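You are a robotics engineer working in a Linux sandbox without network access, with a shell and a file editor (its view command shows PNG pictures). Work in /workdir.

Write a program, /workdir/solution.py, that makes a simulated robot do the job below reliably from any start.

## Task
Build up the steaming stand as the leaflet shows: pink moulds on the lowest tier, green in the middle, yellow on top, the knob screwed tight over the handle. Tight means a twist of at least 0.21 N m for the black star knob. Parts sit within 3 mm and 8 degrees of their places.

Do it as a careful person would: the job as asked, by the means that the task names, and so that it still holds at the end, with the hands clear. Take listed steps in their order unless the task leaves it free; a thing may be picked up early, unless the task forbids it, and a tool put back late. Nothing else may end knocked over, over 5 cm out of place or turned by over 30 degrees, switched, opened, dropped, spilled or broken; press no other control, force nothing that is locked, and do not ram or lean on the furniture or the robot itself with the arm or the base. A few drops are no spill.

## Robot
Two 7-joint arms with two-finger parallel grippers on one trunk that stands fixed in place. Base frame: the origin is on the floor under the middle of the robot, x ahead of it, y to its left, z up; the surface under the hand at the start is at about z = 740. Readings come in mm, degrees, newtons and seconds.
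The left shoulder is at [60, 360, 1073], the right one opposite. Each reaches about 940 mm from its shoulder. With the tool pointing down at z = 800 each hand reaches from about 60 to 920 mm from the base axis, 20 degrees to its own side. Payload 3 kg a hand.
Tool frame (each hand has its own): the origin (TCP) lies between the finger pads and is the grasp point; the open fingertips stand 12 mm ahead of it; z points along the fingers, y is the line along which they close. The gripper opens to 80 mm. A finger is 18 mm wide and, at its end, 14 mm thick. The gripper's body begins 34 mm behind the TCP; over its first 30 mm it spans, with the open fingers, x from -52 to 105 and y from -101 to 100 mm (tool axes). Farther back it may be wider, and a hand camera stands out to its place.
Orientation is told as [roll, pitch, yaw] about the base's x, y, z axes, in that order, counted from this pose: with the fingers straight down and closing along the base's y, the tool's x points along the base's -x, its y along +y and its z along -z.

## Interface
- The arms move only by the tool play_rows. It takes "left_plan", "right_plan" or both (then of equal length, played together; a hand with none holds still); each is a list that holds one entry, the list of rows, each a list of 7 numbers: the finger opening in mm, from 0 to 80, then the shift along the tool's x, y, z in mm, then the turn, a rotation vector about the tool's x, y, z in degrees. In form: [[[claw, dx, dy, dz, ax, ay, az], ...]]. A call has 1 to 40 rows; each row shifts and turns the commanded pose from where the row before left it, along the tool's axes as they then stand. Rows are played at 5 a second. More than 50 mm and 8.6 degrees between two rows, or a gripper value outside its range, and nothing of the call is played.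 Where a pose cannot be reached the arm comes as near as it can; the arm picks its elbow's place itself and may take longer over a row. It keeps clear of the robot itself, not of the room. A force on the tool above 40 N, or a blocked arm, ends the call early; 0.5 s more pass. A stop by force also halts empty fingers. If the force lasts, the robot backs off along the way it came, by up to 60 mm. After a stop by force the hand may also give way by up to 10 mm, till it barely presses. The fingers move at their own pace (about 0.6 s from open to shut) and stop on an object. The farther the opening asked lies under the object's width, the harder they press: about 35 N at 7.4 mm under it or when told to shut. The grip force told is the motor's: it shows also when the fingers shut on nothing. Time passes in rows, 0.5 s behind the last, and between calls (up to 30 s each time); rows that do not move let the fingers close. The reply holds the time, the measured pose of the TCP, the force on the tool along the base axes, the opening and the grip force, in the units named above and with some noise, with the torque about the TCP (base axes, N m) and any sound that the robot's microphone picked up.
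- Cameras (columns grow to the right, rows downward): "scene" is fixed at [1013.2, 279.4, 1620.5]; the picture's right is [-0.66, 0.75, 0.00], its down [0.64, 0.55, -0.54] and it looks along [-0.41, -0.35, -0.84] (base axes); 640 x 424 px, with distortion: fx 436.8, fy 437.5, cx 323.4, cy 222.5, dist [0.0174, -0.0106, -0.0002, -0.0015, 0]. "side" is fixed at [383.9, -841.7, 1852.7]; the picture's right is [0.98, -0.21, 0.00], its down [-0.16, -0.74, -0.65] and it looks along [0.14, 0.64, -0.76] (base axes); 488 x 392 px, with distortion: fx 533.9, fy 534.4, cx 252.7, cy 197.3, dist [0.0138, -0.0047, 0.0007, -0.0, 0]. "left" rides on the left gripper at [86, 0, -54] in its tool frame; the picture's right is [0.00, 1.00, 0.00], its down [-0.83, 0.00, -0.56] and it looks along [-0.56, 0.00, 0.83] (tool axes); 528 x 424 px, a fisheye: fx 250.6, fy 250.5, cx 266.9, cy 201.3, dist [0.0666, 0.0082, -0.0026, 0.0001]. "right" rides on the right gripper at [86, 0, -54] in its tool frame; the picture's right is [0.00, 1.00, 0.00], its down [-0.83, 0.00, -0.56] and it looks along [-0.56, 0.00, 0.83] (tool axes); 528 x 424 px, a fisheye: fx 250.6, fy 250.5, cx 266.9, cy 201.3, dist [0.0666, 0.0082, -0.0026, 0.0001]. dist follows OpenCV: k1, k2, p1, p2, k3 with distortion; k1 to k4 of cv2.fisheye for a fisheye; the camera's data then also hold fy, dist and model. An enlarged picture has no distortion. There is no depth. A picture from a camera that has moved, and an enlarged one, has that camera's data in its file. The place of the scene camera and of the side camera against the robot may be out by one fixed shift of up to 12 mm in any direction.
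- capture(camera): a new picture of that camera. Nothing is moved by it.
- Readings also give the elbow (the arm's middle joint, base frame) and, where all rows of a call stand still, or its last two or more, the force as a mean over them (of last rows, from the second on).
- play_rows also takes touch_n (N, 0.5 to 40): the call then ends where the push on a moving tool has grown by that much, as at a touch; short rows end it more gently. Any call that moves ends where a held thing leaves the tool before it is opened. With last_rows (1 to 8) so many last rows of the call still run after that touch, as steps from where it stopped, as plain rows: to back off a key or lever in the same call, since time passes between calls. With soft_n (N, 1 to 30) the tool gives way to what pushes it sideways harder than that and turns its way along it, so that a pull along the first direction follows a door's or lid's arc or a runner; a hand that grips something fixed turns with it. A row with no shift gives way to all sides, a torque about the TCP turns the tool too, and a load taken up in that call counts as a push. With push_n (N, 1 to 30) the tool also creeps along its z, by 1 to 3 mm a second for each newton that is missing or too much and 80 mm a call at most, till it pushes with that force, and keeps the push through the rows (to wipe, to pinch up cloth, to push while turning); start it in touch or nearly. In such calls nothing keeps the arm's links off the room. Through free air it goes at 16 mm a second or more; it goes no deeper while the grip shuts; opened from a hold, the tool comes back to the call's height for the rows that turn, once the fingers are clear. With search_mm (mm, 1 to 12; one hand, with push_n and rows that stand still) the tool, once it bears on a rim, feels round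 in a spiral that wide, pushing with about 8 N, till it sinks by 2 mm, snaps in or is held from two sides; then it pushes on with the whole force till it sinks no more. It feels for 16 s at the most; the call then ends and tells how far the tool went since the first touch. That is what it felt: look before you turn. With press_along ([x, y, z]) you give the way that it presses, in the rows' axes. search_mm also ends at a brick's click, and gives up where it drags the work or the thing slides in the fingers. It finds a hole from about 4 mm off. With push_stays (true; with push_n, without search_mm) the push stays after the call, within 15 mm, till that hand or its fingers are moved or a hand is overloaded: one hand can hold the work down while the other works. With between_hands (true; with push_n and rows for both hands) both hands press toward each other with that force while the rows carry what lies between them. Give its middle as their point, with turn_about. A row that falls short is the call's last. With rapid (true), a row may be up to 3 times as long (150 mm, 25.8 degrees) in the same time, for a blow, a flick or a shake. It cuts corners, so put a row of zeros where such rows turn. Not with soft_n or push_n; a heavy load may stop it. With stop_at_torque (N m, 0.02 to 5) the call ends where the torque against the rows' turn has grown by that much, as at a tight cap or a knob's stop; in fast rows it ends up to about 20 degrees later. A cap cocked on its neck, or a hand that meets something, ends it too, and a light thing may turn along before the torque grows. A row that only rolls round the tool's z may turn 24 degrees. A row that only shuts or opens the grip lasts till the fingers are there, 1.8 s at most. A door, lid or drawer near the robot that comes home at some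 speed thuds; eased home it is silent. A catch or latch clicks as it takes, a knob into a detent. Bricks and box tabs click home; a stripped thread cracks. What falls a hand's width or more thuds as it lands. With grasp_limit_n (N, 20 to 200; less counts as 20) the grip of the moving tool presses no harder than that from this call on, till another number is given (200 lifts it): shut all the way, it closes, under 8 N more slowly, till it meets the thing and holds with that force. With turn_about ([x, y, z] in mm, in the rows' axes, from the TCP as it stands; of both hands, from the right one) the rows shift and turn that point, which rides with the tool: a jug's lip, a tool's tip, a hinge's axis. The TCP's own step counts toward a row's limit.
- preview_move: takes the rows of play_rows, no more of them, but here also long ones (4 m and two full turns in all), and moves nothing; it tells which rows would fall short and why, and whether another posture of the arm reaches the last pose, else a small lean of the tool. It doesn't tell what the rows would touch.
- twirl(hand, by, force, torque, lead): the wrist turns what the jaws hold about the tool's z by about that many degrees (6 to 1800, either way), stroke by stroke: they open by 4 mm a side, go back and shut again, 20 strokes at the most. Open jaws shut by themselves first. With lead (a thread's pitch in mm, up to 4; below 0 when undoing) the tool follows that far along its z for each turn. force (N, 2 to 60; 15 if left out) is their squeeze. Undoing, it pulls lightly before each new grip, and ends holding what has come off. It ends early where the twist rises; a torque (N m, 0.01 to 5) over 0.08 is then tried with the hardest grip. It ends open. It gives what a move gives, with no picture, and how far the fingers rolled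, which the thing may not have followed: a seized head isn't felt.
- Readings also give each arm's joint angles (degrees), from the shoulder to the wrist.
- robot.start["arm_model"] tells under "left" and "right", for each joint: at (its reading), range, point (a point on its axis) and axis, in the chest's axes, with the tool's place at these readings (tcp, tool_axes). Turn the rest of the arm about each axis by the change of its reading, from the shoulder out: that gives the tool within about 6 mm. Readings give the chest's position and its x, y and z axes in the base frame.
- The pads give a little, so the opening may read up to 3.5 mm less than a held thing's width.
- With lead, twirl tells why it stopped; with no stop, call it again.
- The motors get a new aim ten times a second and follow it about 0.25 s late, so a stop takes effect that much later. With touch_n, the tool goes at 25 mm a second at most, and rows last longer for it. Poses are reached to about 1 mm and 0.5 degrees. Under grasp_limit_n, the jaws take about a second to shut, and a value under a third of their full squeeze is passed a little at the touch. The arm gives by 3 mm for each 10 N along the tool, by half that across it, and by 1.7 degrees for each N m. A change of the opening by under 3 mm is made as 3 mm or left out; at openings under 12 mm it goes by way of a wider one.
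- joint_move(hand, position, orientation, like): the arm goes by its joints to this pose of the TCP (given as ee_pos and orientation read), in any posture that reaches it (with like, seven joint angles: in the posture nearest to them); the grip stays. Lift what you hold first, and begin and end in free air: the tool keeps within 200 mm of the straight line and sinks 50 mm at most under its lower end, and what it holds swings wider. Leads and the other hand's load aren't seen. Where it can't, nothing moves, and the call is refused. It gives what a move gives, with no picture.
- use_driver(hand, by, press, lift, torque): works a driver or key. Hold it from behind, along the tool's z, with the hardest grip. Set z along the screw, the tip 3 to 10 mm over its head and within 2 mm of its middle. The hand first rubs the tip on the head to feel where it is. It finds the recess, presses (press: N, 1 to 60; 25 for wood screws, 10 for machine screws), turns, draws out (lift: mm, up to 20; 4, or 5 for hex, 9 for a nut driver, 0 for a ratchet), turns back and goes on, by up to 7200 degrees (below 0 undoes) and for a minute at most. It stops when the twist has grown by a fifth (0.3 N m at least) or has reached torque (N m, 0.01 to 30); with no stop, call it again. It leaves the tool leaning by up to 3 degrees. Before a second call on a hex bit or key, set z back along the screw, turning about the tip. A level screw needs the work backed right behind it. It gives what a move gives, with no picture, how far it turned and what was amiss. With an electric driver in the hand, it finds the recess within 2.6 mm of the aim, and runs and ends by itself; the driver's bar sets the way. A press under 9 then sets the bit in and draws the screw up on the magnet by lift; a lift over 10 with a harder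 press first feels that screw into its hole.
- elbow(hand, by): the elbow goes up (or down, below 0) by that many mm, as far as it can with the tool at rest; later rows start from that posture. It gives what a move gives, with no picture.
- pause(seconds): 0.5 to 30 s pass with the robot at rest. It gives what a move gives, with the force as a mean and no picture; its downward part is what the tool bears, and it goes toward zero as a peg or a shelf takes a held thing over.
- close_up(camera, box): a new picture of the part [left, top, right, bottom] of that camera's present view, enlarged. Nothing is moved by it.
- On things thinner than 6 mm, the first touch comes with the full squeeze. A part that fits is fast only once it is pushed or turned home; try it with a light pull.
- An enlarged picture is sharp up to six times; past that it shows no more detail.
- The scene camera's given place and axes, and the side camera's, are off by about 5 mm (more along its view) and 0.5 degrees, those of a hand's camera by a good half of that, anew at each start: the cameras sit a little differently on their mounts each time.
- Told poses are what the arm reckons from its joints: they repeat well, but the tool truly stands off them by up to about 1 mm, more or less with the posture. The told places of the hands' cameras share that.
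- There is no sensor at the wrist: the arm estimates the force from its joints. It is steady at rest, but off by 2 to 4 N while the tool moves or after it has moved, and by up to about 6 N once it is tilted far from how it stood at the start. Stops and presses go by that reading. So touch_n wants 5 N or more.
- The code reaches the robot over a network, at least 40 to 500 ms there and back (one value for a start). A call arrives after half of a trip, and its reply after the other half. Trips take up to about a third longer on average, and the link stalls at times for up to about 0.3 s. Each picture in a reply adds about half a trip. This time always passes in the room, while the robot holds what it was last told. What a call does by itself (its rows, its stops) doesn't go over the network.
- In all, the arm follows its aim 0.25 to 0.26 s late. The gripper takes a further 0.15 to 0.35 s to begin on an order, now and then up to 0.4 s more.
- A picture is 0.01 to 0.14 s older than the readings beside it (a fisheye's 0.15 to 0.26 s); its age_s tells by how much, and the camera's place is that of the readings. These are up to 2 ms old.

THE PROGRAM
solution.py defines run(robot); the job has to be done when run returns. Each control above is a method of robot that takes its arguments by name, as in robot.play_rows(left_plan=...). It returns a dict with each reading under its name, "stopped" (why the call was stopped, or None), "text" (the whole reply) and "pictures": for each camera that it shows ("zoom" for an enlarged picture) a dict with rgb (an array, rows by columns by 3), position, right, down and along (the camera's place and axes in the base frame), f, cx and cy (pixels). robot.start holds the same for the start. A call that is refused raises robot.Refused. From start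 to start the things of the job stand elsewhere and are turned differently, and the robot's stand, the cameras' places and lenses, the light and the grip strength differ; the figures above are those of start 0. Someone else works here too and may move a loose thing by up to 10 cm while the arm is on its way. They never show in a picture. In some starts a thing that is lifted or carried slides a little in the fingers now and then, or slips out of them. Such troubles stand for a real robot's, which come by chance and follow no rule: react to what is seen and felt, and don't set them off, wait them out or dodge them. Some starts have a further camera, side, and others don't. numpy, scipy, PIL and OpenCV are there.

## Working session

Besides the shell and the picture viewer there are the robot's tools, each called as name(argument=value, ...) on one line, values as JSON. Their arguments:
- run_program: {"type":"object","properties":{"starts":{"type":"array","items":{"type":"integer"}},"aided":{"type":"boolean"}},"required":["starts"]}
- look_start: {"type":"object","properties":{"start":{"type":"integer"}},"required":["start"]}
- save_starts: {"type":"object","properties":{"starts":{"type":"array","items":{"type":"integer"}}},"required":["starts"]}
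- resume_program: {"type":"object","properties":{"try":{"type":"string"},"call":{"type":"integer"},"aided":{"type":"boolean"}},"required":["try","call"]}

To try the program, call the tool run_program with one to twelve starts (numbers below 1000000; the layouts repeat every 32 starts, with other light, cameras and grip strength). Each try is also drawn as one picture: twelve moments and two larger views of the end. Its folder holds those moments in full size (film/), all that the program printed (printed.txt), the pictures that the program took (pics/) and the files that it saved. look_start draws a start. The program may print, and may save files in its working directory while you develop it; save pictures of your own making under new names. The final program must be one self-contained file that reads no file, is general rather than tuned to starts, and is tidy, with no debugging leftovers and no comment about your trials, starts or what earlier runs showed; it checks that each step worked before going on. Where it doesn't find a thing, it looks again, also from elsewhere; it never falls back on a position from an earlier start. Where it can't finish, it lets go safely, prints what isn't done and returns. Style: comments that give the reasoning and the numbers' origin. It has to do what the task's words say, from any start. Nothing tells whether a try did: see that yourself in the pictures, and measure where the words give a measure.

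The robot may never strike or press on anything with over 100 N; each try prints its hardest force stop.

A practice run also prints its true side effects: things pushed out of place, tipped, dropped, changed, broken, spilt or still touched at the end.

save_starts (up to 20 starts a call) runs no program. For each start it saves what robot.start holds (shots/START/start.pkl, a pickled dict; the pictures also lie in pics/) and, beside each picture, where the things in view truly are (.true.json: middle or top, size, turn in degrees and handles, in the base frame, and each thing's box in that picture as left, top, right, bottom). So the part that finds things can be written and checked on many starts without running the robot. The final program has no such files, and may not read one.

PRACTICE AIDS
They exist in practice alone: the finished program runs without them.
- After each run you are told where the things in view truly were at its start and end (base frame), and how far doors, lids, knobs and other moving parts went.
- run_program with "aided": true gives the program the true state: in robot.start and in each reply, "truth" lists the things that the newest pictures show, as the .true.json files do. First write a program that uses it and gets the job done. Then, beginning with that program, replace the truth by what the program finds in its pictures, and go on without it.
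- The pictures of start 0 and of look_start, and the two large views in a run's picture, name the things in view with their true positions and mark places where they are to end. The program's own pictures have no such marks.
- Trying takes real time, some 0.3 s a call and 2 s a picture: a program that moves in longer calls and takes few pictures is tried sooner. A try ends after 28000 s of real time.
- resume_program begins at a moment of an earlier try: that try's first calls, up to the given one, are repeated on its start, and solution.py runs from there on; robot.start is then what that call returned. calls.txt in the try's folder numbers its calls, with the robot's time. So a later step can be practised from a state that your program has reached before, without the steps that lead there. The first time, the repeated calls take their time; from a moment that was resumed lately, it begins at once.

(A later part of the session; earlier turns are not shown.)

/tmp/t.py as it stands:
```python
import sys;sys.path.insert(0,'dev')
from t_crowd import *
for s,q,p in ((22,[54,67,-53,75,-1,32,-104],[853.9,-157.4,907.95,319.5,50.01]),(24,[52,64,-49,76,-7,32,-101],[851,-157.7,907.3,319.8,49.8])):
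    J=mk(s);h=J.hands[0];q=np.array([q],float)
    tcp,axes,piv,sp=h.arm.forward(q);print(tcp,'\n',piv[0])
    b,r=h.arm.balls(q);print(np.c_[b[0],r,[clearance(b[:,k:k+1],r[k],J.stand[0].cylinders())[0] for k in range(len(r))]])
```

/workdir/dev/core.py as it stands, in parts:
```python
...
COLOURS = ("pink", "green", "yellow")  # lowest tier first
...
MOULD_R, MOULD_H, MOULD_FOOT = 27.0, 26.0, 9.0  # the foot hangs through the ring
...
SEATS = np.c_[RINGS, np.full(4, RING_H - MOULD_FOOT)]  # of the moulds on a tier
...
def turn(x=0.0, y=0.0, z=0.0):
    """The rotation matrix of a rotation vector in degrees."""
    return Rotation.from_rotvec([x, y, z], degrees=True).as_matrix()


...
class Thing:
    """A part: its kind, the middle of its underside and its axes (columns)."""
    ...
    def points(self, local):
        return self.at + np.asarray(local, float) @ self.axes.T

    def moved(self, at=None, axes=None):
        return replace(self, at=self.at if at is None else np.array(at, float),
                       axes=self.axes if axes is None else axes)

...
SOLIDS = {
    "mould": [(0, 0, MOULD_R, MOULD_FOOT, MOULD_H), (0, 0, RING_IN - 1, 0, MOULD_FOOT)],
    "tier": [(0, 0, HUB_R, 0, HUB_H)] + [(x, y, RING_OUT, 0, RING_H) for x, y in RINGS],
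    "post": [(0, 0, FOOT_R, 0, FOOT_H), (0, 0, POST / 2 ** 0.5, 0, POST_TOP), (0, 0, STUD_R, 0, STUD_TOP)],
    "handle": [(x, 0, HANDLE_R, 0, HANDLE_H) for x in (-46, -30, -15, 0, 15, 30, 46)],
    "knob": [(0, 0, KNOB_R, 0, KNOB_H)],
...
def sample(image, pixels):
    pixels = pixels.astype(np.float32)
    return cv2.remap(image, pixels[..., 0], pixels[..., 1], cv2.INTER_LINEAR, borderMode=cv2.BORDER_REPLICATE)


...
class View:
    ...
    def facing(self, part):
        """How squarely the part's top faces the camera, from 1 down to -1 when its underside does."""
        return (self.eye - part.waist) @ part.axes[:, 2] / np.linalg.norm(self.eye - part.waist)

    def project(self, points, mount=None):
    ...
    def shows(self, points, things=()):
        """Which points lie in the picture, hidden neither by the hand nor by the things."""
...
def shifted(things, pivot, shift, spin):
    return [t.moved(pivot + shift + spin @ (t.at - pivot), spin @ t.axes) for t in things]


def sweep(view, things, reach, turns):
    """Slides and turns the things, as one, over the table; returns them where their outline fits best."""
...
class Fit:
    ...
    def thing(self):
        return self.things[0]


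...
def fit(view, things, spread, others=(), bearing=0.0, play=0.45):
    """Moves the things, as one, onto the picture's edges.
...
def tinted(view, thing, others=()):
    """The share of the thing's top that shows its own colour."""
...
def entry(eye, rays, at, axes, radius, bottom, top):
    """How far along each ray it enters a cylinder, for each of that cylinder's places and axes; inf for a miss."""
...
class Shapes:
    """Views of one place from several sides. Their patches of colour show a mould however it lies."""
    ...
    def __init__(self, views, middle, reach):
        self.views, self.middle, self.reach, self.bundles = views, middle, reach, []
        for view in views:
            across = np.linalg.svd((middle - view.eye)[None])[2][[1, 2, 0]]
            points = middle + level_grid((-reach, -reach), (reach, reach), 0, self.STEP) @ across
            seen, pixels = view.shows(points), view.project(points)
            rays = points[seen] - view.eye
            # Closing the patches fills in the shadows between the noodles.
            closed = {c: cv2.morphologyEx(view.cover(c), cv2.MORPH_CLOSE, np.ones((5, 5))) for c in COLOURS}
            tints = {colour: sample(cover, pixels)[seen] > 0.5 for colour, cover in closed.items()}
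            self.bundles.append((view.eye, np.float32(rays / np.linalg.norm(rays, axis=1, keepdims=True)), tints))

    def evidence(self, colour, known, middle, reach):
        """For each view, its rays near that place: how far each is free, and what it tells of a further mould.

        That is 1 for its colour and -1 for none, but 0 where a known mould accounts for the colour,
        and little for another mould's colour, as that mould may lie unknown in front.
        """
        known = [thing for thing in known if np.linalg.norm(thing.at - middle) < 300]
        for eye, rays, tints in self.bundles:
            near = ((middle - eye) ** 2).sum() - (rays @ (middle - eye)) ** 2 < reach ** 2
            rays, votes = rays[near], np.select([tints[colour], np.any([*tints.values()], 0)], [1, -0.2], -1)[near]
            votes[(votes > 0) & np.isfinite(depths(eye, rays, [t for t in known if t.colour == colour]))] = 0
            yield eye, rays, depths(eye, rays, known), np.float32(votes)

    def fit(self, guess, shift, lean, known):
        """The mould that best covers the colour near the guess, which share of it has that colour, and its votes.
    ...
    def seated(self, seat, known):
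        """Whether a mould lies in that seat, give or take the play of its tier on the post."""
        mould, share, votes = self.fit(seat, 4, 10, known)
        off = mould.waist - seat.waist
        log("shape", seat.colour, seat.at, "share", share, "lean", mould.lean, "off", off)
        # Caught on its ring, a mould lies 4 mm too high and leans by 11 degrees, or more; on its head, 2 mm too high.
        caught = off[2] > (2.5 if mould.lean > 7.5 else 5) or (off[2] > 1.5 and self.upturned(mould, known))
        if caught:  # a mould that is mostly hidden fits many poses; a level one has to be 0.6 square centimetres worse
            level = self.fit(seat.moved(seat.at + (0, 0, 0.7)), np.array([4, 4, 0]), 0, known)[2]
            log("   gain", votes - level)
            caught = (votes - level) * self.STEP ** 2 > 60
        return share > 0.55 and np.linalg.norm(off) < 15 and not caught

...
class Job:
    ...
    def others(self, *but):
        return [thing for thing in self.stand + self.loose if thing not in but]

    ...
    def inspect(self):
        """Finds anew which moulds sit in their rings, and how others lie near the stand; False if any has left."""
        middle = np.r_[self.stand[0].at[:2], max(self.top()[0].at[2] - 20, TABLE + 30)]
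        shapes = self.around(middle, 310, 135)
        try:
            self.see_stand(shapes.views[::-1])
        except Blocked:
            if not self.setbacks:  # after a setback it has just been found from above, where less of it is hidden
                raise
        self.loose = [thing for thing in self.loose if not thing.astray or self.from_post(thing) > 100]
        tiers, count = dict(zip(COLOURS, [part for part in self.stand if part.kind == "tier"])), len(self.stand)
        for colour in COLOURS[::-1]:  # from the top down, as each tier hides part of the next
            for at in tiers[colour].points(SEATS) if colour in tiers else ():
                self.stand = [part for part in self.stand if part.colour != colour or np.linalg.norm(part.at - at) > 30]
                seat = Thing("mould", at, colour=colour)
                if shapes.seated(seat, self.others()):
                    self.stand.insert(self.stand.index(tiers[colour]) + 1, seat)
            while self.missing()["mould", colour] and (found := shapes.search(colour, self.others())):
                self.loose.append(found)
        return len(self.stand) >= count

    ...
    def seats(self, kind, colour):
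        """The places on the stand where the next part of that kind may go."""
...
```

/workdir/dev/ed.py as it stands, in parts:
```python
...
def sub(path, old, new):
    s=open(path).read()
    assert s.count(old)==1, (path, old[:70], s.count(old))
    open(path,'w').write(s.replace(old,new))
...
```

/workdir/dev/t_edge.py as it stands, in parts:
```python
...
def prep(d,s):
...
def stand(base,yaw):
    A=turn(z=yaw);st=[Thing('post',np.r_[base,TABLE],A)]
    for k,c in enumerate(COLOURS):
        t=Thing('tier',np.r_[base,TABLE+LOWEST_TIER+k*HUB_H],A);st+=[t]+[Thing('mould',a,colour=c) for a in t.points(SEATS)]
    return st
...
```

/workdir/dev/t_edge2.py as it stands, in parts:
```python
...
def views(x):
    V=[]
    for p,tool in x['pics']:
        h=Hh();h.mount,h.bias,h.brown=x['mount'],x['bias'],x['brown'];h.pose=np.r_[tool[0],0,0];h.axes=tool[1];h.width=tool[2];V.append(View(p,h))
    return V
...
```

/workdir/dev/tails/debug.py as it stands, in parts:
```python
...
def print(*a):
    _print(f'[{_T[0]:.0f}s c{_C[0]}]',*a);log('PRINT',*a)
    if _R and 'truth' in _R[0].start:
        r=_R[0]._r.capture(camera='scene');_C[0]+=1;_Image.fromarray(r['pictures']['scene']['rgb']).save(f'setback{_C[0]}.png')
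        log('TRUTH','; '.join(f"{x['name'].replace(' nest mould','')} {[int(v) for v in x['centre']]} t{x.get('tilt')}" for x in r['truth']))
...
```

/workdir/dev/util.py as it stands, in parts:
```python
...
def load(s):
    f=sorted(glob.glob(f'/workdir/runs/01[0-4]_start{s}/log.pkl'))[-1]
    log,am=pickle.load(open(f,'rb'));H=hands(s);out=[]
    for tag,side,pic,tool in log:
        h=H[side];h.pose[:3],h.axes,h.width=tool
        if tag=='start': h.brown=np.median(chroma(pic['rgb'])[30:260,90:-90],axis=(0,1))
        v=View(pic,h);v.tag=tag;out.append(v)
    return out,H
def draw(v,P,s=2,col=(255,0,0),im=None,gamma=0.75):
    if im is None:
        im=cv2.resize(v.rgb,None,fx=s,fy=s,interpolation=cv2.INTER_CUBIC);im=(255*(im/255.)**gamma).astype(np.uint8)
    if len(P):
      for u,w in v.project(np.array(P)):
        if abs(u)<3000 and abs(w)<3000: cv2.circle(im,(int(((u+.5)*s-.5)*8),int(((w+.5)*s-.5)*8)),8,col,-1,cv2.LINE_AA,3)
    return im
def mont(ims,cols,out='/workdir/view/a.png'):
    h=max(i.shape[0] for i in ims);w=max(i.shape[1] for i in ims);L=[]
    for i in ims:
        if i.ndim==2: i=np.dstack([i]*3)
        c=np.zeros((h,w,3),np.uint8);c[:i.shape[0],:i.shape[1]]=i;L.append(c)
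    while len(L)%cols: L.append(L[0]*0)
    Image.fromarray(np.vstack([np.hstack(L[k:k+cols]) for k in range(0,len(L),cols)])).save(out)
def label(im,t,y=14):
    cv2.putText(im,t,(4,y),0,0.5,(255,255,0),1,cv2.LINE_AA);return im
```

```bash
cd /workdir/dev; cat ed.py | head -20; cat build.sh; python3 - <<'EOF'
from ed import *
sub(V,'''        self.views, self.middle, self.reach, self.bundles = views, middle, reach, []
''','''        self.views, self.middle, self.reach, self.bundles = views, middle, reach, []
        self.errors = []  # for each tier: by which shift and turn these views show it elsewhere than it is known
''')
sub(V,'''        known = [thing for thing in known if np.linalg.norm(thing.at - middle) < 300]
''','''        known = [self.as_seen(thing) for thing in known if np.linalg.norm(thing.at - middle) < 300]
''')
sub(V,'''    def evidence(self, colour, known, middle, reach):
''','''    def as_seen(self, thing):
        """Where these views show the thing, if it is a tier that has been settled or a mould in one of its seats."""
        for tier, shift, spin in self.errors:
            if thing is tier or np.linalg.norm(tier.points(SEATS) - thing.at, axis=1).min() < 4:
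                return shifted([thing], tier.at, shift, spin)[0]
        return thing

    def settle(self, tier, moulds, known):
        """Finds from its moulds, all together, how the tier stands within its play and the cameras' errors."""
        known = [thing for thing in known if thing not in moulds]
        bundles = list(self.evidence(moulds[0].colour, known, tier.at + (0, 0, 10), 100))
        best, steps = np.zeros(3), np.array(np.meshgrid(*3 * [(0, -1, 1)])).reshape(3, -1).T
        for size in (2, 2, 1, 1, 0.5):
            trials = best + size * steps * (1, 1, 1.6)
            places = np.array([[mould.at for mould in shifted(moulds, tier.at, np.r_[x, y, 0], turn(z=angle))]
                               for x, y, angle in trials])
            scores = 0
            for eye, rays, free, votes in bundles:
                depth = np.min([entry(eye, rays[::2], at, np.eye(3)[2:], *solid[2:])
                                for at in places.swapaxes(0, 1) for solid in SOLIDS["mould"]], 0)
                scores += (depth < free[::2]) @ votes[::2]
            best = trials[np.argmax(scores)]
        self.errors.append((tier, np.r_[best[:2], 0], turn(z=best[2])))

    def evidence(self, colour, known, middle, reach):
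''')
sub(V,'''        """Whether a mould lies in that seat, give or take the play of its tier on the post."""
''','''        """Whether a mould lies in that seat, give or take the play of its tier on the post."""
        seat = self.as_seen(seat)
''')
sub(J,'''        for colour in COLOURS[::-1]:  # from the top down, as each tier hides part of the next
''','''        for colour in COLOURS[::-1]:  # from the top down, as each tier hides part of the next
            if moulds := [part for part in self.stand if part.colour == colour]:
                shapes.settle(tiers[colour], moulds, self.others())
''')
EOF
cp ../solution.py /tmp/keep.py; ./build.sh; ls -la core.py; cp /tmp/keep.py ../solution.py; cmp ../solution.py bak/final_b.py; grep -n "SOLIDS" -A8 core.py | head -30
```

```text
M='/workdir/dev/src/20_motion.py';V='/workdir/dev/src/30_vision.py';J='/workdir/dev/src/40_job.py';P='/workdir/dev/src/10_parts.py'
def sub(path, old, new):
    s=open(path).read()
    assert s.count(old)==1, (path, old[:70], s.count(old))
    open(path,'w').write(s.replace(old,new))
def between(path, start, end, new):
    s=open(path).read()
    assert s.count(start)==1, (start, s.count(start))
    a=s.index(start);b=s.index(end,a+1)
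    open(path,'w').write(s[:a]+new+s[b:])
#!/bin/bash
# build.sh [tails...] ; without tails the log lines are stripped
cd /workdir
cat dev/src/*.py > dev/core.py
if [ $# -eq 0 ]; then
python3 - <<'PY'
import re
s=open('dev/core.py').read()
s=s.replace('def log(*a):\n    pass\n\n\n','')
s=re.sub(r'^ *log\(.*\n','',s,flags=re.M)
open('solution.py','w').write(s)
PY
else
cp dev/core.py solution.py
for t in "$@"; do cat dev/tails/$t.py >> solution.py; done
fi
python3 -c "import ast;ast.parse(open('solution.py').read())" && wc -l solution.py
1984 solution.py
-rw-r--r-- 1 agent agent 110494 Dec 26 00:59 core.py
103:        local = np.array(SOLIDS[self.kind])
104-        low = self.points(np.c_[local[:, :2], local[:, 3]])
105-        high = self.points(np.c_[local[:, :2], local[:, 4]])
106-        rise = local[:, 2] * np.sin(np.radians(self.lean))
107-        return np.c_[(low + high)[:, :2] / 2, local[:, 2],
108-                     np.minimum(low, high)[:, 2] - rise, np.maximum(low, high)[:, 2] + rise]
109-
110-
111-def lying(colour, waist, axis):
--
124:SOLIDS = {
125-    "mould": [(0, 0, MOULD_R, MOULD_FOOT, MOULD_H), (0, 0, RING_IN - 1, 0, MOULD_FOOT)],
126-    "tier": [(0, 0, HUB_R, 0, HUB_H)] + [(x, y, RING_OUT, 0, RING_H) for x, y in RINGS],
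127-    "post": [(0, 0, FOOT_R, 0, FOOT_H), (0, 0, POST / 2 ** 0.5, 0, POST_TOP), (0, 0, STUD_R, 0, STUD_TOP)],
128-    "handle": [(x, 0, HANDLE_R, 0, HANDLE_H) for x in (-46, -30, -15, 0, 15, 30, 46)],
129-    "knob": [(0, 0, KNOB_R, 0, KNOB_H)],
130-}
131-
132-
--
439:            outline = [circle(r, z, 12, (x, y)) for x, y, r, z, _ in SOLIDS[self.held.kind]]
440-            skin = np.vstack([skin, self.held.points(np.vstack(outline))])
441-        lowest = min(self.pose[2], goal[2])
442-        heights = np.unique(np.r_[lowest, max(self.pose[2], goal[2]), np.arange(810, 1081, 30)].clip(lowest))
443-        # A long turn may need the arm to draw in on the way, and an empty hand to stand up.
444-        height, inward = (a.ravel() for a in np.meshgrid(heights, (0.0, 0.15, 0.3, 0.45)))
445-        ways = np.tile([self.pose, (self.pose + goal) / 2, goal], (len(height), 1, 1))
446-        ways[:, 1, :2] += inward[:, None] * (self.arm.pivots[0, :2] - ways[:, 1, :2])
447-        ways[:, 1, 4] *= 1 if self.held else 1 - 2 * inward
--
```

```bash
cd /workdir/dev; cat > t_edge7.py <<'EOF'
from t_edge2 import *
def one7(a):
    d,s,x,rep=a;V=views(x);rng=np.random.default_rng(s*10+rep);rows=[]
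    hs=[Thing('handle',np.r_[x['base'],906],turn(z=x['yaw']+k)) for k in (0,90)]
    sc=[sum(tinted(v,h) for v in V) for h in hs];h=hs[int(np.argmax(sc))]
    base=x['base']+rng.normal(size=2)*1.5;st=stand(base,x['yaw'])
    errs=[rng.normal()*3,rng.normal()*3,rng.normal()*1]
    for k in range(3): st[1+5*k:6+5*k]=shifted(st[1+5*k:6+5*k],st[0].at,0,turn(z=errs[k]))
    st+=[h.moved(np.r_[base,906]),Thing('knob',np.r_[base,919.4])]
    for new in (0,1):
        sh=Shapes(V,np.r_[base,840.],135)
        for k in (2,1,0):
            tier,moulds=st[1+5*k],st[2+5*k:6+5*k];t0=time.time()
            if new: sh.settle(tier,moulds,st)
            t0=time.time()-t0
            for seat in moulds:
                kn=[t for t in st if t is not seat];pos=s==62 and k==1 and seat.at[0]<610;seat=sh.as_seen(seat)
                m,share,votes=sh.fit(seat,4,10,kn);off=m.waist-seat.waist;g=g2=0
                if off[2]>1:
                    g=(votes-sh.fit(seat.moved(seat.at+(0,0,.7)),np.array([4,4,0]),0,kn)[2])*2.89
                    g2=(votes-sh.fit(seat.moved(seat.at+(0,0,.7)),np.array([.7,.7,0]),0,kn)[2])*2.89
                e=sh.errors[-1] if new else None
                rows.append(dict(d=d,s=s,n=x['names'][0],rep=rep,new=new,colour=seat.colour,at=seat.at,pos=pos,share=share,lean=m.lean,off=off,g=g,g2=g2,t=t0,
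                                 left=(np.r_[base+e[1][:2]-x['base'],errs[k]+np.degrees(np.arctan2(e[2][1,0],e[2][0,0]))] if new else None)))
    return rows
if __name__=='__main__':
    from multiprocessing import Pool
    R=pickle.load(open('/workdir/dev/insp.pkl','rb'))
    jobs=[(d,s,x,rep) for d,s,x in R for rep in range(5 if s==62 else 1) if not (d=='053' and s in (53,71))]
    with Pool(2) as P: rows=sum(P.map(one7,jobs,1),[])
    pickle.dump(rows,open('/workdir/dev/insp7.pkl','wb'))
EOF
cat > t_edge8.py <<'EOF'
import pickle,numpy as np
np.set_printoptions(suppress=True,precision=1,linewidth=170)
rows=pickle.load(open('/workdir/dev/insp7.pkl','rb'))
def show(r): print(' ',r['d'],r['s'],r['n'],r['rep'],r['colour'],r['at'][:2].round(),'share %.2f lean %.1f'%(r['share'],r['lean']),r['off'],'g %.0f g2 %.0f'%(r['g'],r['g2']),r['left'])
for new in (0,1):
    R=[r for r in rows if r['new']==new];print('new',new,len(R),'time',np.mean([r['t'] for r in R]),'min share',min(r['share'] for r in R))
    for r in R:
        if r['pos']: show(r)
    print('  --')
    for r in sorted([r for r in R if not r['pos']],key=lambda r:-r['g2' if new else 'g'])[:10]: show(r)
    print('  big xy',[ (r['s'],round(float(np.linalg.norm(r['off'])),1)) for r in R if not r['pos'] and np.linalg.norm(r['off'])>11])
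for c in ('yellow','green','pink'):
    L=np.array([r['left'] for r in rows if r['new'] and r['colour']==c]);print(c,L.mean(0),L.std(0),abs(L).max(0))
EOF
time python3 t_edge7.py 2>&1 | head -20; python3 t_edge8.py | head -70
```

```text
new 0 528 time 4.3710072835286457e-07 min share 0.3793125
  055 62 597_zoom 0 green [594.  29.] share 0.88 lean 14.4 [0.3 3.1 5.7] g 183 g2 180 None
  055 62 597_zoom 1 green [596.  23.] share 0.88 lean 10.8 [-1.   9.4  4.7] g 326 g2 528 None
  055 62 597_zoom 2 green [595.  21.] share 0.89 lean 11.3 [-0.7 11.9  5.4] g 338 g2 852 None
  055 62 597_zoom 3 green [597.  19.] share 0.89 lean 11.1 [-2.7 12.2  5.3] g 310 g2 1047 None
  055 62 597_zoom 4 green [594.  24.] share 0.88 lean 14.5 [-0.   7.3  5.6] g 324 g2 355 None
  055 62 610_zoom 0 green [594.  29.] share 0.88 lean 15.5 [-0.6  4.3  3.6] g 23 g2 20 None
  055 62 610_zoom 1 green [596.  23.] share 0.89 lean 10.4 [-2.2  9.3  3.2] g 148 g2 365 None
  055 62 610_zoom 2 green [595.  20.] share 0.89 lean 9.5 [-1.3 12.   3.6] g 169 g2 616 None
  055 62 610_zoom 3 green [597.  19.] share 0.89 lean 10.2 [-3.2 12.6  5.1] g 160 g2 860 None
  055 62 610_zoom 4 green [595.  24.] share 0.88 lean 11.0 [-0.   8.5  2.9] g 139 g2 246 None
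  --
  053 59 494_zoom 0 pink [698.  45.] share 0.89 lean 4.4 [-6.2  2.3  4.8] g 125 g2 122 None
  051 46 685_zoom 0 yellow [595. -13.] share 0.97 lean 16.3 [-0.7 -2.3  3.8] g 84 g2 78 None
  055 62 610_zoom 3 green [672.  -9.] share 0.93 lean 11.2 [-8.2 -2.2  2.5] g 78 g2 139 None
  053 59 494_zoom 0 pink [760.  -6.] share 0.85 lean 18.2 [  5.6 -10.3   4. ] g 60 g2 98 None
  051 37 527_zoom 0 pink [736.  77.] share 0.82 lean 18.7 [-11.6   3.5   5.6] g 57 g2 75 None
  055 62 610_zoom 3 green [625.  94.] share 0.96 lean 5.7 [9.3 4.3 1.5] g 50 g2 556 None
  055 62 610_zoom 2 green [626.  94.] share 0.96 lean 3.0 [9.7 3.7 1.2] g 48 g2 560 None
  055 60 447_zoom 0 green [769.  58.] share 0.99 lean 9.8 [-4.7  1.   3.4] g 43 g2 58 None
  053 57 508_zoom 0 pink [745.  57.] share 0.83 lean 11.1 [ 3.4 -4.3  3.3] g 39 g2 60 None
  051 40 518_zoom 0 green [765.  13.] share 0.67 lean 6.0 [-4.8  0.1  2.4] g 38 g2 54 None
  big xy [(62, 12.1), (62, 13.3), (62, 11.1), (62, 12.0), (59, 12.4), (44, 12.5), (37, 13.3)]
new 1 528 time 0.12894425067034634 min share 0.578
  055 62 597_zoom 0 green [595.  31.] share 0.89 lean 13.4 [-0.5  1.   5.7] g 194 g2 197 [ 2.1  1.6 -5.3]
  055 62 597_zoom 1 green [595.  31.] share 0.88 lean 12.8 [-1.   0.5  5.1] g 210 g2 210 [ 2.   1.5 -5.9]
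  055 62 597_zoom 2 green [595.  30.] share 0.88 lean 13.3 [-0.9  1.3  5.4] g 179 g2 179 [ 2.2  1.  -5.5]
  055 62 597_zoom 3 green [595.  30.] share 0.89 lean 12.4 [-0.7  2.   4.9] g 220 g2 220 [ 2.1  1.  -5.2]
  055 62 597_zoom 4 green [595.  31.] share 0.88 lean 12.7 [-0.5  0.9  4.5] g 214 g2 225 [ 2.1  1.2 -5.8]
  055 62 610_zoom 0 green [594.  30.] share 0.88 lean 17.3 [-0.2  2.5  1.2] g 30 g2 27 [ 1.1  1.1 -5.3]
  055 62 610_zoom 1 green [595.  30.] share 0.89 lean 22.9 [-0.4  2.7  1.5] g 23 g2 17 [ 1.5  1.  -5.1]
  055 62 610_zoom 2 green [594.  31.] share 0.89 lean 16.5 [0.  1.4 2. ] g 12 g2 6 [ 1.2  1.5 -5.5]
  055 62 610_zoom 3 green [595.  29.] share 0.88 lean 17.5 [0.  3.2 1.8] g 7 g2 16 [ 1.1  1.  -4.4]
  055 62 610_zoom 4 green [595.  30.] share 0.89 lean 17.5 [0.3 2.7 1.4] g 6 g2 6 [ 1.1  1.2 -5. ]
  --
  051 46 685_zoom 0 yellow [595. -15.] share 0.97 lean 14.5 [-1.1  0.2  4. ] g 91 g2 91 [-0.1  0.2  0.2]
  055 60 447_zoom 0 green [770.  59.] share 0.97 lean 12.5 [-7.   0.9  4.1] g 40 g2 57 [ 0.9  0.4 -0.3]
  051 40 518_zoom 0 green [766.  18.] share 0.90 lean 5.1 [-2.6  0.1  2.1] g 28 g2 31 [0.2 0.9 1.2]
  051 37 527_zoom 0 pink [730.  77.] share 0.83 lean 5.7 [-2.4  1.5  1.4] g 6 g2 29 [-1.1 -0.1 -1.3]
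  055 62 610_zoom 0 pink [668. -10.] share 0.88 lean 4.6 [ 0.1 -1.5  1.2] g 12 g2 12 [1.1 0.6 0.4]
  055 60 447_zoom 0 pink [770.  59.] share 0.88 lean 3.6 [-4.4  2.   1.1] g 6 g2 12 [ 0.4  0.4 -0.6]
  055 63 560_zoom 0 green [755. -36.] share 0.98 lean 31.1 [-1.4  0.6  2.5] g 12 g2 6 [0.4 1.9 0.2]
  055 91 655_zoom 0 yellow [742.   7.] share 0.89 lean 0.9 [-0.5 -0.7 -0.1] g 0 g2 0 [ 0.3  1.1 -0.2]
  055 91 655_zoom 0 yellow [664.  24.] share 0.91 lean 0.6 [ 0.6 -0.4  0.2] g 0 g2 0 [ 0.3  1.1 -0.2]
  055 91 655_zoom 0 yellow [646. -54.] share 0.90 lean 29.2 [-0.2  0.9 -2.9] g 0 g2 0 [ 0.3  1.1 -0.2]
  big xy []
yellow [ 0.3  0.3 -0. ] [0.5 0.6 0.3] [1.2 1.7 0.7]
green [ 0.6  0.6 -1.5] [0.9 0.7 2.9] [2.2 1.9 9.2]
pink [ 0.5  0.4 -0.3] [1.  0.7 1.4] [3.1 1.9 7.3]
real	1m26.460s
user	2m44.178s
sys	0m2.077s
```

```bash
cd /workdir/dev; python3 - <<'EOF'
from t_edge2 import *
R=pickle.load(open('/workdir/dev/insp.pkl','rb'));ims=[]
for d,s,x in R:
    if (d,s) in (('051',46),):
        for v,n in zip(views(x),x['names']): ims.append(label(draw(v,[[595,-15,880]],s=1),f'{s} {n}'))
mont(ims,3)
EOF
cat ../runs/051_start46/printed.txt | head -20; ls ../runs/051_start46/pics | sort -n | tail -3; ls tails; wc -l tails/*; grep -n "def around" -A16 src/40_job.py; grep -n "def inspect" -A26 src/40_job.py; grep -n "twirl\|close_up" ../runs/055_start62/calls.txt | sed -n '/^5[0-4]\|^4[6-9]/p' | tr '\n' ';'
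```

```text
[464s c226] Setback: the fingers shut to 0 mm, not on the yellow mould.
[953s c397] Setback: a mould has left its ring.
[1586s c623] Setback: a mould has left its ring.
[1827s c681] Setback: row 1 steps farther than a row can; nothing moved.
[1827s c682] Setback: row 1 steps farther than a row can; nothing moved.
[1827s c683] Setback: row 1 steps farther than a row can; nothing moved.
[1827s c684] Setback: row 1 steps farther than a row can; nothing moved.
[1827s c685] Setback: row 1 steps farther than a row can; nothing moved.
[1827s c686] Setback: row 1 steps farther than a row can; nothing moved.
[1827s c687] Setback: row 1 steps farther than a row can; nothing moved.
[1827s c688] Setback: row 1 steps farther than a row can; nothing moved.
[1827s c689] Setback: row 1 steps farther than a row can; nothing moved.
[1827s c690] Setback: row 1 steps farther than a row can; nothing moved.
[1827s c690] Not done, because row 1 steps farther than a row can; nothing moved. Still to do: tighten the knob.
728_zoom.png
729_zoom.json
729_zoom.png
debug.py
exp.py
gather.py
rec.py
t2.py
t3.py
t4.py
t6.py
t7.py
t8.py
t9.py
  138 tails/debug.py
   32 tails/exp.py
   33 tails/gather.py
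   15 tails/rec.py
   14 tails/t2.py
   16 tails/t3.py
   17 tails/t4.py
   13 tails/t6.py
   10 tails/t7.py
   35 tails/t8.py
   31 tails/t9.py
  354 total
168:    def around(self, point, distance, reach):
169-        """The shapes within reach of the point, seen from four sides."""
170-        tilt = -15 if point[2] > TABLE + 40 else 0  # on the stand, from low enough to see under a tier
171-        # The hand on the point's side goes first, unless the other is much nearer.
172-        for hand in sorted(self.hands, key=lambda h: 0.5 * np.linalg.norm(h.pose[:2] - point[:2]) - h.sign * point[1]):
173-            yaws, views = 180 - hand.sign * np.array([-45, 45, 135, 225]), []
174-            for yaw in yaws[::1 if abs(yaws[0] - hand.pose[3]) < 135 else -1]:
175-                if self.face(hand, point, distance, yaw, tilt, sight=48):
176-                    views.append(hand.look(point + reach * np.vstack([np.eye(3), -np.eye(3)])))
177-            if len(views) > 2:
178-                self.refresh(hand)
179-                return Shapes(views, point, reach)
180-        raise Blocked("neither camera can be brought to look from all sides")
181-
182-    def locate(self, point, colour):
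183-        """The mould of that colour that lies near the point, however it lies; or None."""
184-        return self.around(point, 250, 80).search(colour, self.others())
291:    def inspect(self):
292-        """Finds anew which moulds sit in their rings, and how others lie near the stand; False if any has left."""
293-        middle = np.r_[self.stand[0].at[:2], max(self.top()[0].at[2] - 20, TABLE + 30)]
294-        shapes = self.around(middle, 310, 135)
295-        try:
296-            self.see_stand(shapes.views[::-1])
297-        except Blocked:
298-            if not self.setbacks:  # after a setback it has just been found from above, where less of it is hidden
299-                raise
300-        self.loose = [thing for thing in self.loose if not thing.astray or self.from_post(thing) > 100]
301-        tiers, count = dict(zip(COLOURS, [part for part in self.stand if part.kind == "tier"])), len(self.stand)
302-        for colour in COLOURS[::-1]:  # from the top down, as each tier hides part of the next
303-            if moulds := [part for part in self.stand if part.colour == colour]:
304-                shapes.settle(tiers[colour], moulds, self.others())
305-            for at in tiers[colour].points(SEATS) if colour in tiers else ():
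306-                self.stand = [part for part in self.stand if part.colour != colour or np.linalg.norm(part.at - at) > 30]
307-                seat = Thing("mould", at, colour=colour)
308-                if shapes.seated(seat, self.others()):
309-                    self.stand.insert(self.stand.index(tiers[colour]) + 1, seat)
310-            while self.missing()["mould", colour] and (found := shapes.search(colour, self.others())):
311-                self.loose.append(found)
312-        return len(self.stand) >= count
313-
314-    def calibrate(self, hand):
315-        """Finds how the hand's camera truly sits, by viewing the lowest tier from all sides."""
316-        for _ in range(3):
317-            sightings = []
51:51 109.3 s close_up;53:53 112.9 s close_up;460:460 1066.9 s close_up;462:462 1070.3 s close_up;464:464 1075.2 s close_up;466:466 1079.2 s close_up;468:468 1083.4 s close_up;471:471 1095.0 s close_up;477:477 1107.1 s close_up;478:478 1107.7 s close_up;481:481 1177.0 s twirl;482:482 1249.1 s twirl;483:483 1297.6 s twirl;537:537 1360.6 s close_up;539:539 1365.0 s close_up;541:541 1369.0 s close_up;543:543 1373.2 s close_up;545:545 1378.1 s close_up;549:549 1393.7 s close_up;
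```

View /workdir/view/a.png

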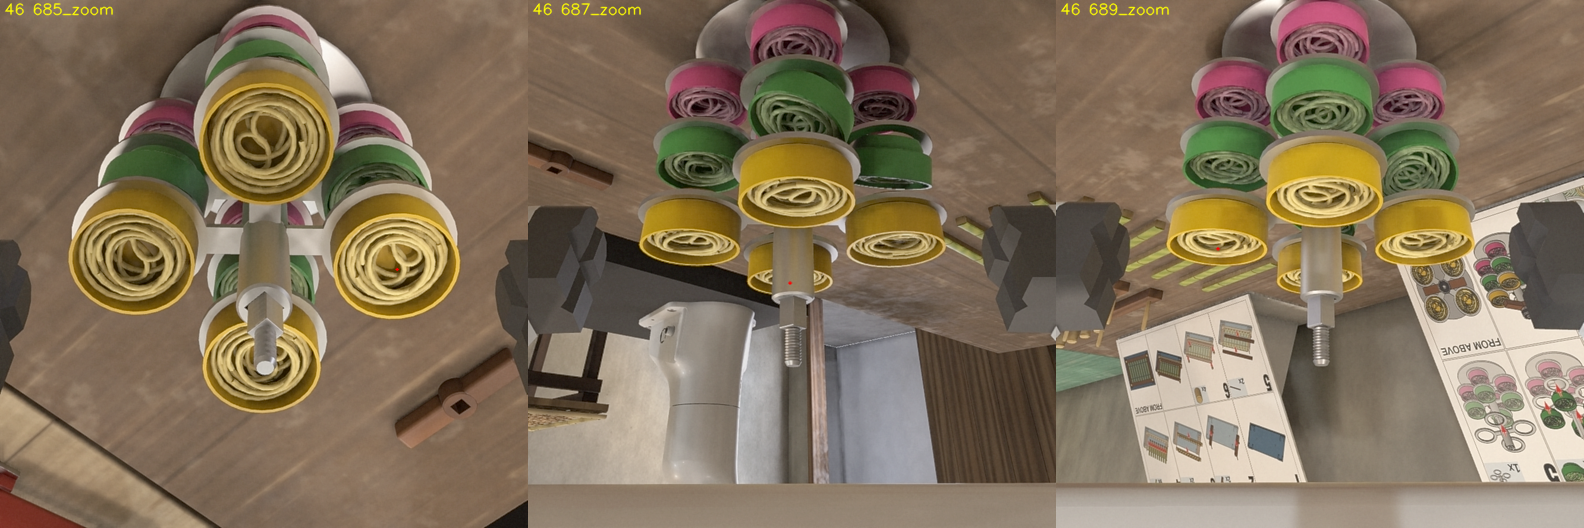

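```bash
cd /workdir/dev; cat > t_rim0.py <<'EOF'
from t_edge2 import *
def grp(a):
    d,s=a
    r=prep(d,s)
    if not r: return []
    H,view,groups=r;out=[]
    for g,mid in (groups[-7:] if s in (46,42,44) and d=='051' else groups[-2:]):
        best=None
        for h in H.values():
            V=[view(n,h,70) for n in g];st=stand(mid[:2],0)
            top=max((fit(v,sweep(v,st[11:16],8,range(-44,45,4)),(4,4,0,2,2,4),st[:11],play=1.2) for v in V),key=lambda f:f.match*f.sight).things
            F=[fit(v,top,(4,4,0,0,0,4),st[:11],play=1.2) for v in V]
            P=np.array([f.thing.at[:2] for f in F]);sc=P.std(0).sum()
            if best is None or sc<best[0]: best=sc,h,V,np.median(P,0),np.median([f.thing.yaw for f in F]),[round(f.match,2) for f in F]
        sc,h,V,base,yaw,m=best
        if max(m)<0.55: continue
        st=stand(base,yaw)
        hs=[Thing('handle',np.r_[base,906],turn(z=yaw+k)) for k in (0,90)];sc=[np.mean([fit(v,[q],(3,3,1,0,0,4),[]).match for v in V]) for q in hs]
        if max(sc)>0.3: st+=[hs[int(np.argmax(sc))],Thing('knob',np.r_[base,919.4])]
        sh=Shapes(V,np.r_[base,840.],135)
        for k in (2,1,0): sh.settle(st[1+5*k],st[2+5*k:6+5*k],st)
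        st=[sh.as_seen(t) for t in st]
        out.append((d,s,dict(names=g,side=h.side,base=base,yaw=yaw,match=m,hs=np.round(sc,2),pics=[(v.picture,v.tool) for v in V],mount=h.mount,bias=h.bias,brown=h.brown,st=[(t.kind,t.at,t.axes,t.colour) for t in st])))
    return out
if __name__=='__main__':
    from multiprocessing import Pool
    runs=[(p.split('/')[-1][:3],int(p.split('start')[-1])) for p in sorted(glob.glob('/workdir/runs/05[0135]_start*'))][::-1]
    with Pool(2) as P: R=sum(P.map(grp,runs,1),[])
    pickle.dump(R,open('/workdir/dev/rim.pkl','wb'));print(len(R))
    ims=[]
    for d,s,x in R:
        if s in (46,42,44): print(d,s,x['names'],x['side'],x['match'],x['hs'])
EOF
time python3 t_rim0.py 2>&1 | head -30
cat > t_rim1.py <<'EOF'
from t_edge2 import *
R=pickle.load(open('/workdir/dev/rim.pkl','rb'))
def unroll(v,seat,kn,zs=np.arange(0,40,.5),ph=np.arange(-66,67,2.)):
    b=np.arctan2(*(v.eye-seat.at)[1::-1])+np.radians(ph)
    P=seat.at+np.stack(np.broadcast_arrays(MOULD_R*np.cos(b)[None],MOULD_R*np.sin(b)[None],zs[:,None]),-1)
    return P,v.shows(P,kn)
if __name__=='__main__':
  rows=[]
  for d,s,x in R:
    if (s,d) in ((62,'055'),(46,'051')) or (s in (63,71,60,59) and x['hs'].max()>.3):
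        V=views(x);st=[Thing(*t) for t in x['st']];tiles=[]
        for seat in st[7:11]:
            kn=[t for t in st if t is not seat]
            for v in sorted(V,key=lambda v:np.linalg.norm(v.eye-seat.at)+300*v.facing(seat))[:2]:
                P,ok=unroll(v,seat,kn);im=sample(v.rgb,v.project(P));im=(255*(im/255.)**.7).astype(np.uint8);im[~ok]//=3
                im=cv2.resize(im[::-1],None,fx=3,fy=1.6,interpolation=cv2.INTER_LINEAR)
                for z in (9,26): im[int((39.5-z)*3.2),::6]=(255,0,0)
                tiles.append(np.pad(im,((0,3),(0,3),(0,0))))
            tiles[-1]=np.pad(tiles[-1],((0,0),(0,12),(0,0)),constant_values=255)
        rows.append(label(np.hstack(tiles).copy(),f"{s} {x['names'][0]}"))
  mont(rows[:15],1)
EOF
python3 t_rim1.py
```

```text
82
051 46 ['382_zoom', '384_zoom', '386_zoom', '389_zoom'] right [np.float64(0.66), np.float64(0.59), np.float64(0.68), np.float64(0.67)] [0.24 0.48]
051 46 ['438_zoom', '440_zoom', '442_zoom', '444_zoom'] right [np.float64(0.4), np.float64(0.48), np.float64(0.39), np.float64(0.55)] [0.2  0.39]
051 46 ['575_zoom', '577_zoom', '579_zoom'] left [np.float64(0.65), np.float64(0.51), np.float64(0.59)] [0.2  0.24]
051 46 ['606_zoom', '608_zoom', '610_zoom', '612_zoom'] right [np.float64(0.53), np.float64(0.61), np.float64(0.47), np.float64(0.34)] [0.18 0.19]
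051 46 ['685_zoom', '687_zoom', '689_zoom'] left [np.float64(0.91), np.float64(0.8), np.float64(0.76)] [0.21 0.23]
051 44 ['378_zoom', '380_zoom', '382_zoom', '384_zoom'] right [np.float64(0.64), np.float64(0.62), np.float64(0.72), np.float64(0.59)] [0.44 0.23]
051 44 ['474_zoom', '476_zoom', '478_zoom', '480_zoom'] right [np.float64(0.61), np.float64(0.61), np.float64(0.63), np.float64(0.5)] [0.4  0.21]
051 44 ['574_zoom', '576_zoom', '578_zoom', '580_zoom'] right [np.float64(0.66), np.float64(0.52), np.float64(0.71), np.float64(0.59)] [0.19 0.21]
051 44 ['889_zoom', '891_zoom', '893_zoom', '895_zoom'] right [np.float64(0.77), np.float64(0.77), np.float64(0.69), np.float64(0.81)] [0.21 0.18]
051 44 ['917_zoom', '919_zoom', '921_zoom', '923_zoom'] right [np.float64(0.64), np.float64(0.67), np.float64(0.61), np.float64(0.69)] [0.27 0.45]
051 44 ['975_zoom', '977_zoom', '979_zoom', '981_zoom'] right [np.float64(0.74), np.float64(0.72), np.float64(0.73), np.float64(0.76)] [0.21 0.41]
051 44 ['1025_zoom', '1027_zoom', '1029_zoom'] left [np.float64(0.55), np.float64(0.53), np.float64(0.68)] [0.28 0.42]
051 42 ['606_zoom', '608_zoom', '610_zoom', '612_zoom'] right [np.float64(0.71), np.float64(0.59), np.float64(0.72), np.float64(0.76)] [0.46 0.25]
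051 42 ['632_zoom', '634_zoom', '636_zoom', '638_zoom'] right [np.float64(0.69), np.float64(0.68), np.float64(0.76), np.float64(0.89)] [0.16 0.24]
051 42 ['1104_zoom', '1106_zoom', '1108_zoom', '1110_zoom'] right [np.float64(0.76), np.float64(0.66), np.float64(0.75), np.float64(0.86)] [0.19 0.22]
051 42 ['1130_zoom', '1132_zoom', '1134_zoom', '1136_zoom'] right [np.float64(0.58), np.float64(0.66), np.float64(0.58), np.float64(0.7)] [0.22 0.53]
051 42 ['1197_zoom', '1199_zoom', '1201_zoom', '1203_zoom'] right [np.float64(0.74), np.float64(0.68), np.float64(0.48), np.float64(0.54)] [0.2 0.4]
real	2m14.842s
user	4m19.631s
sys	0m4.189s
```

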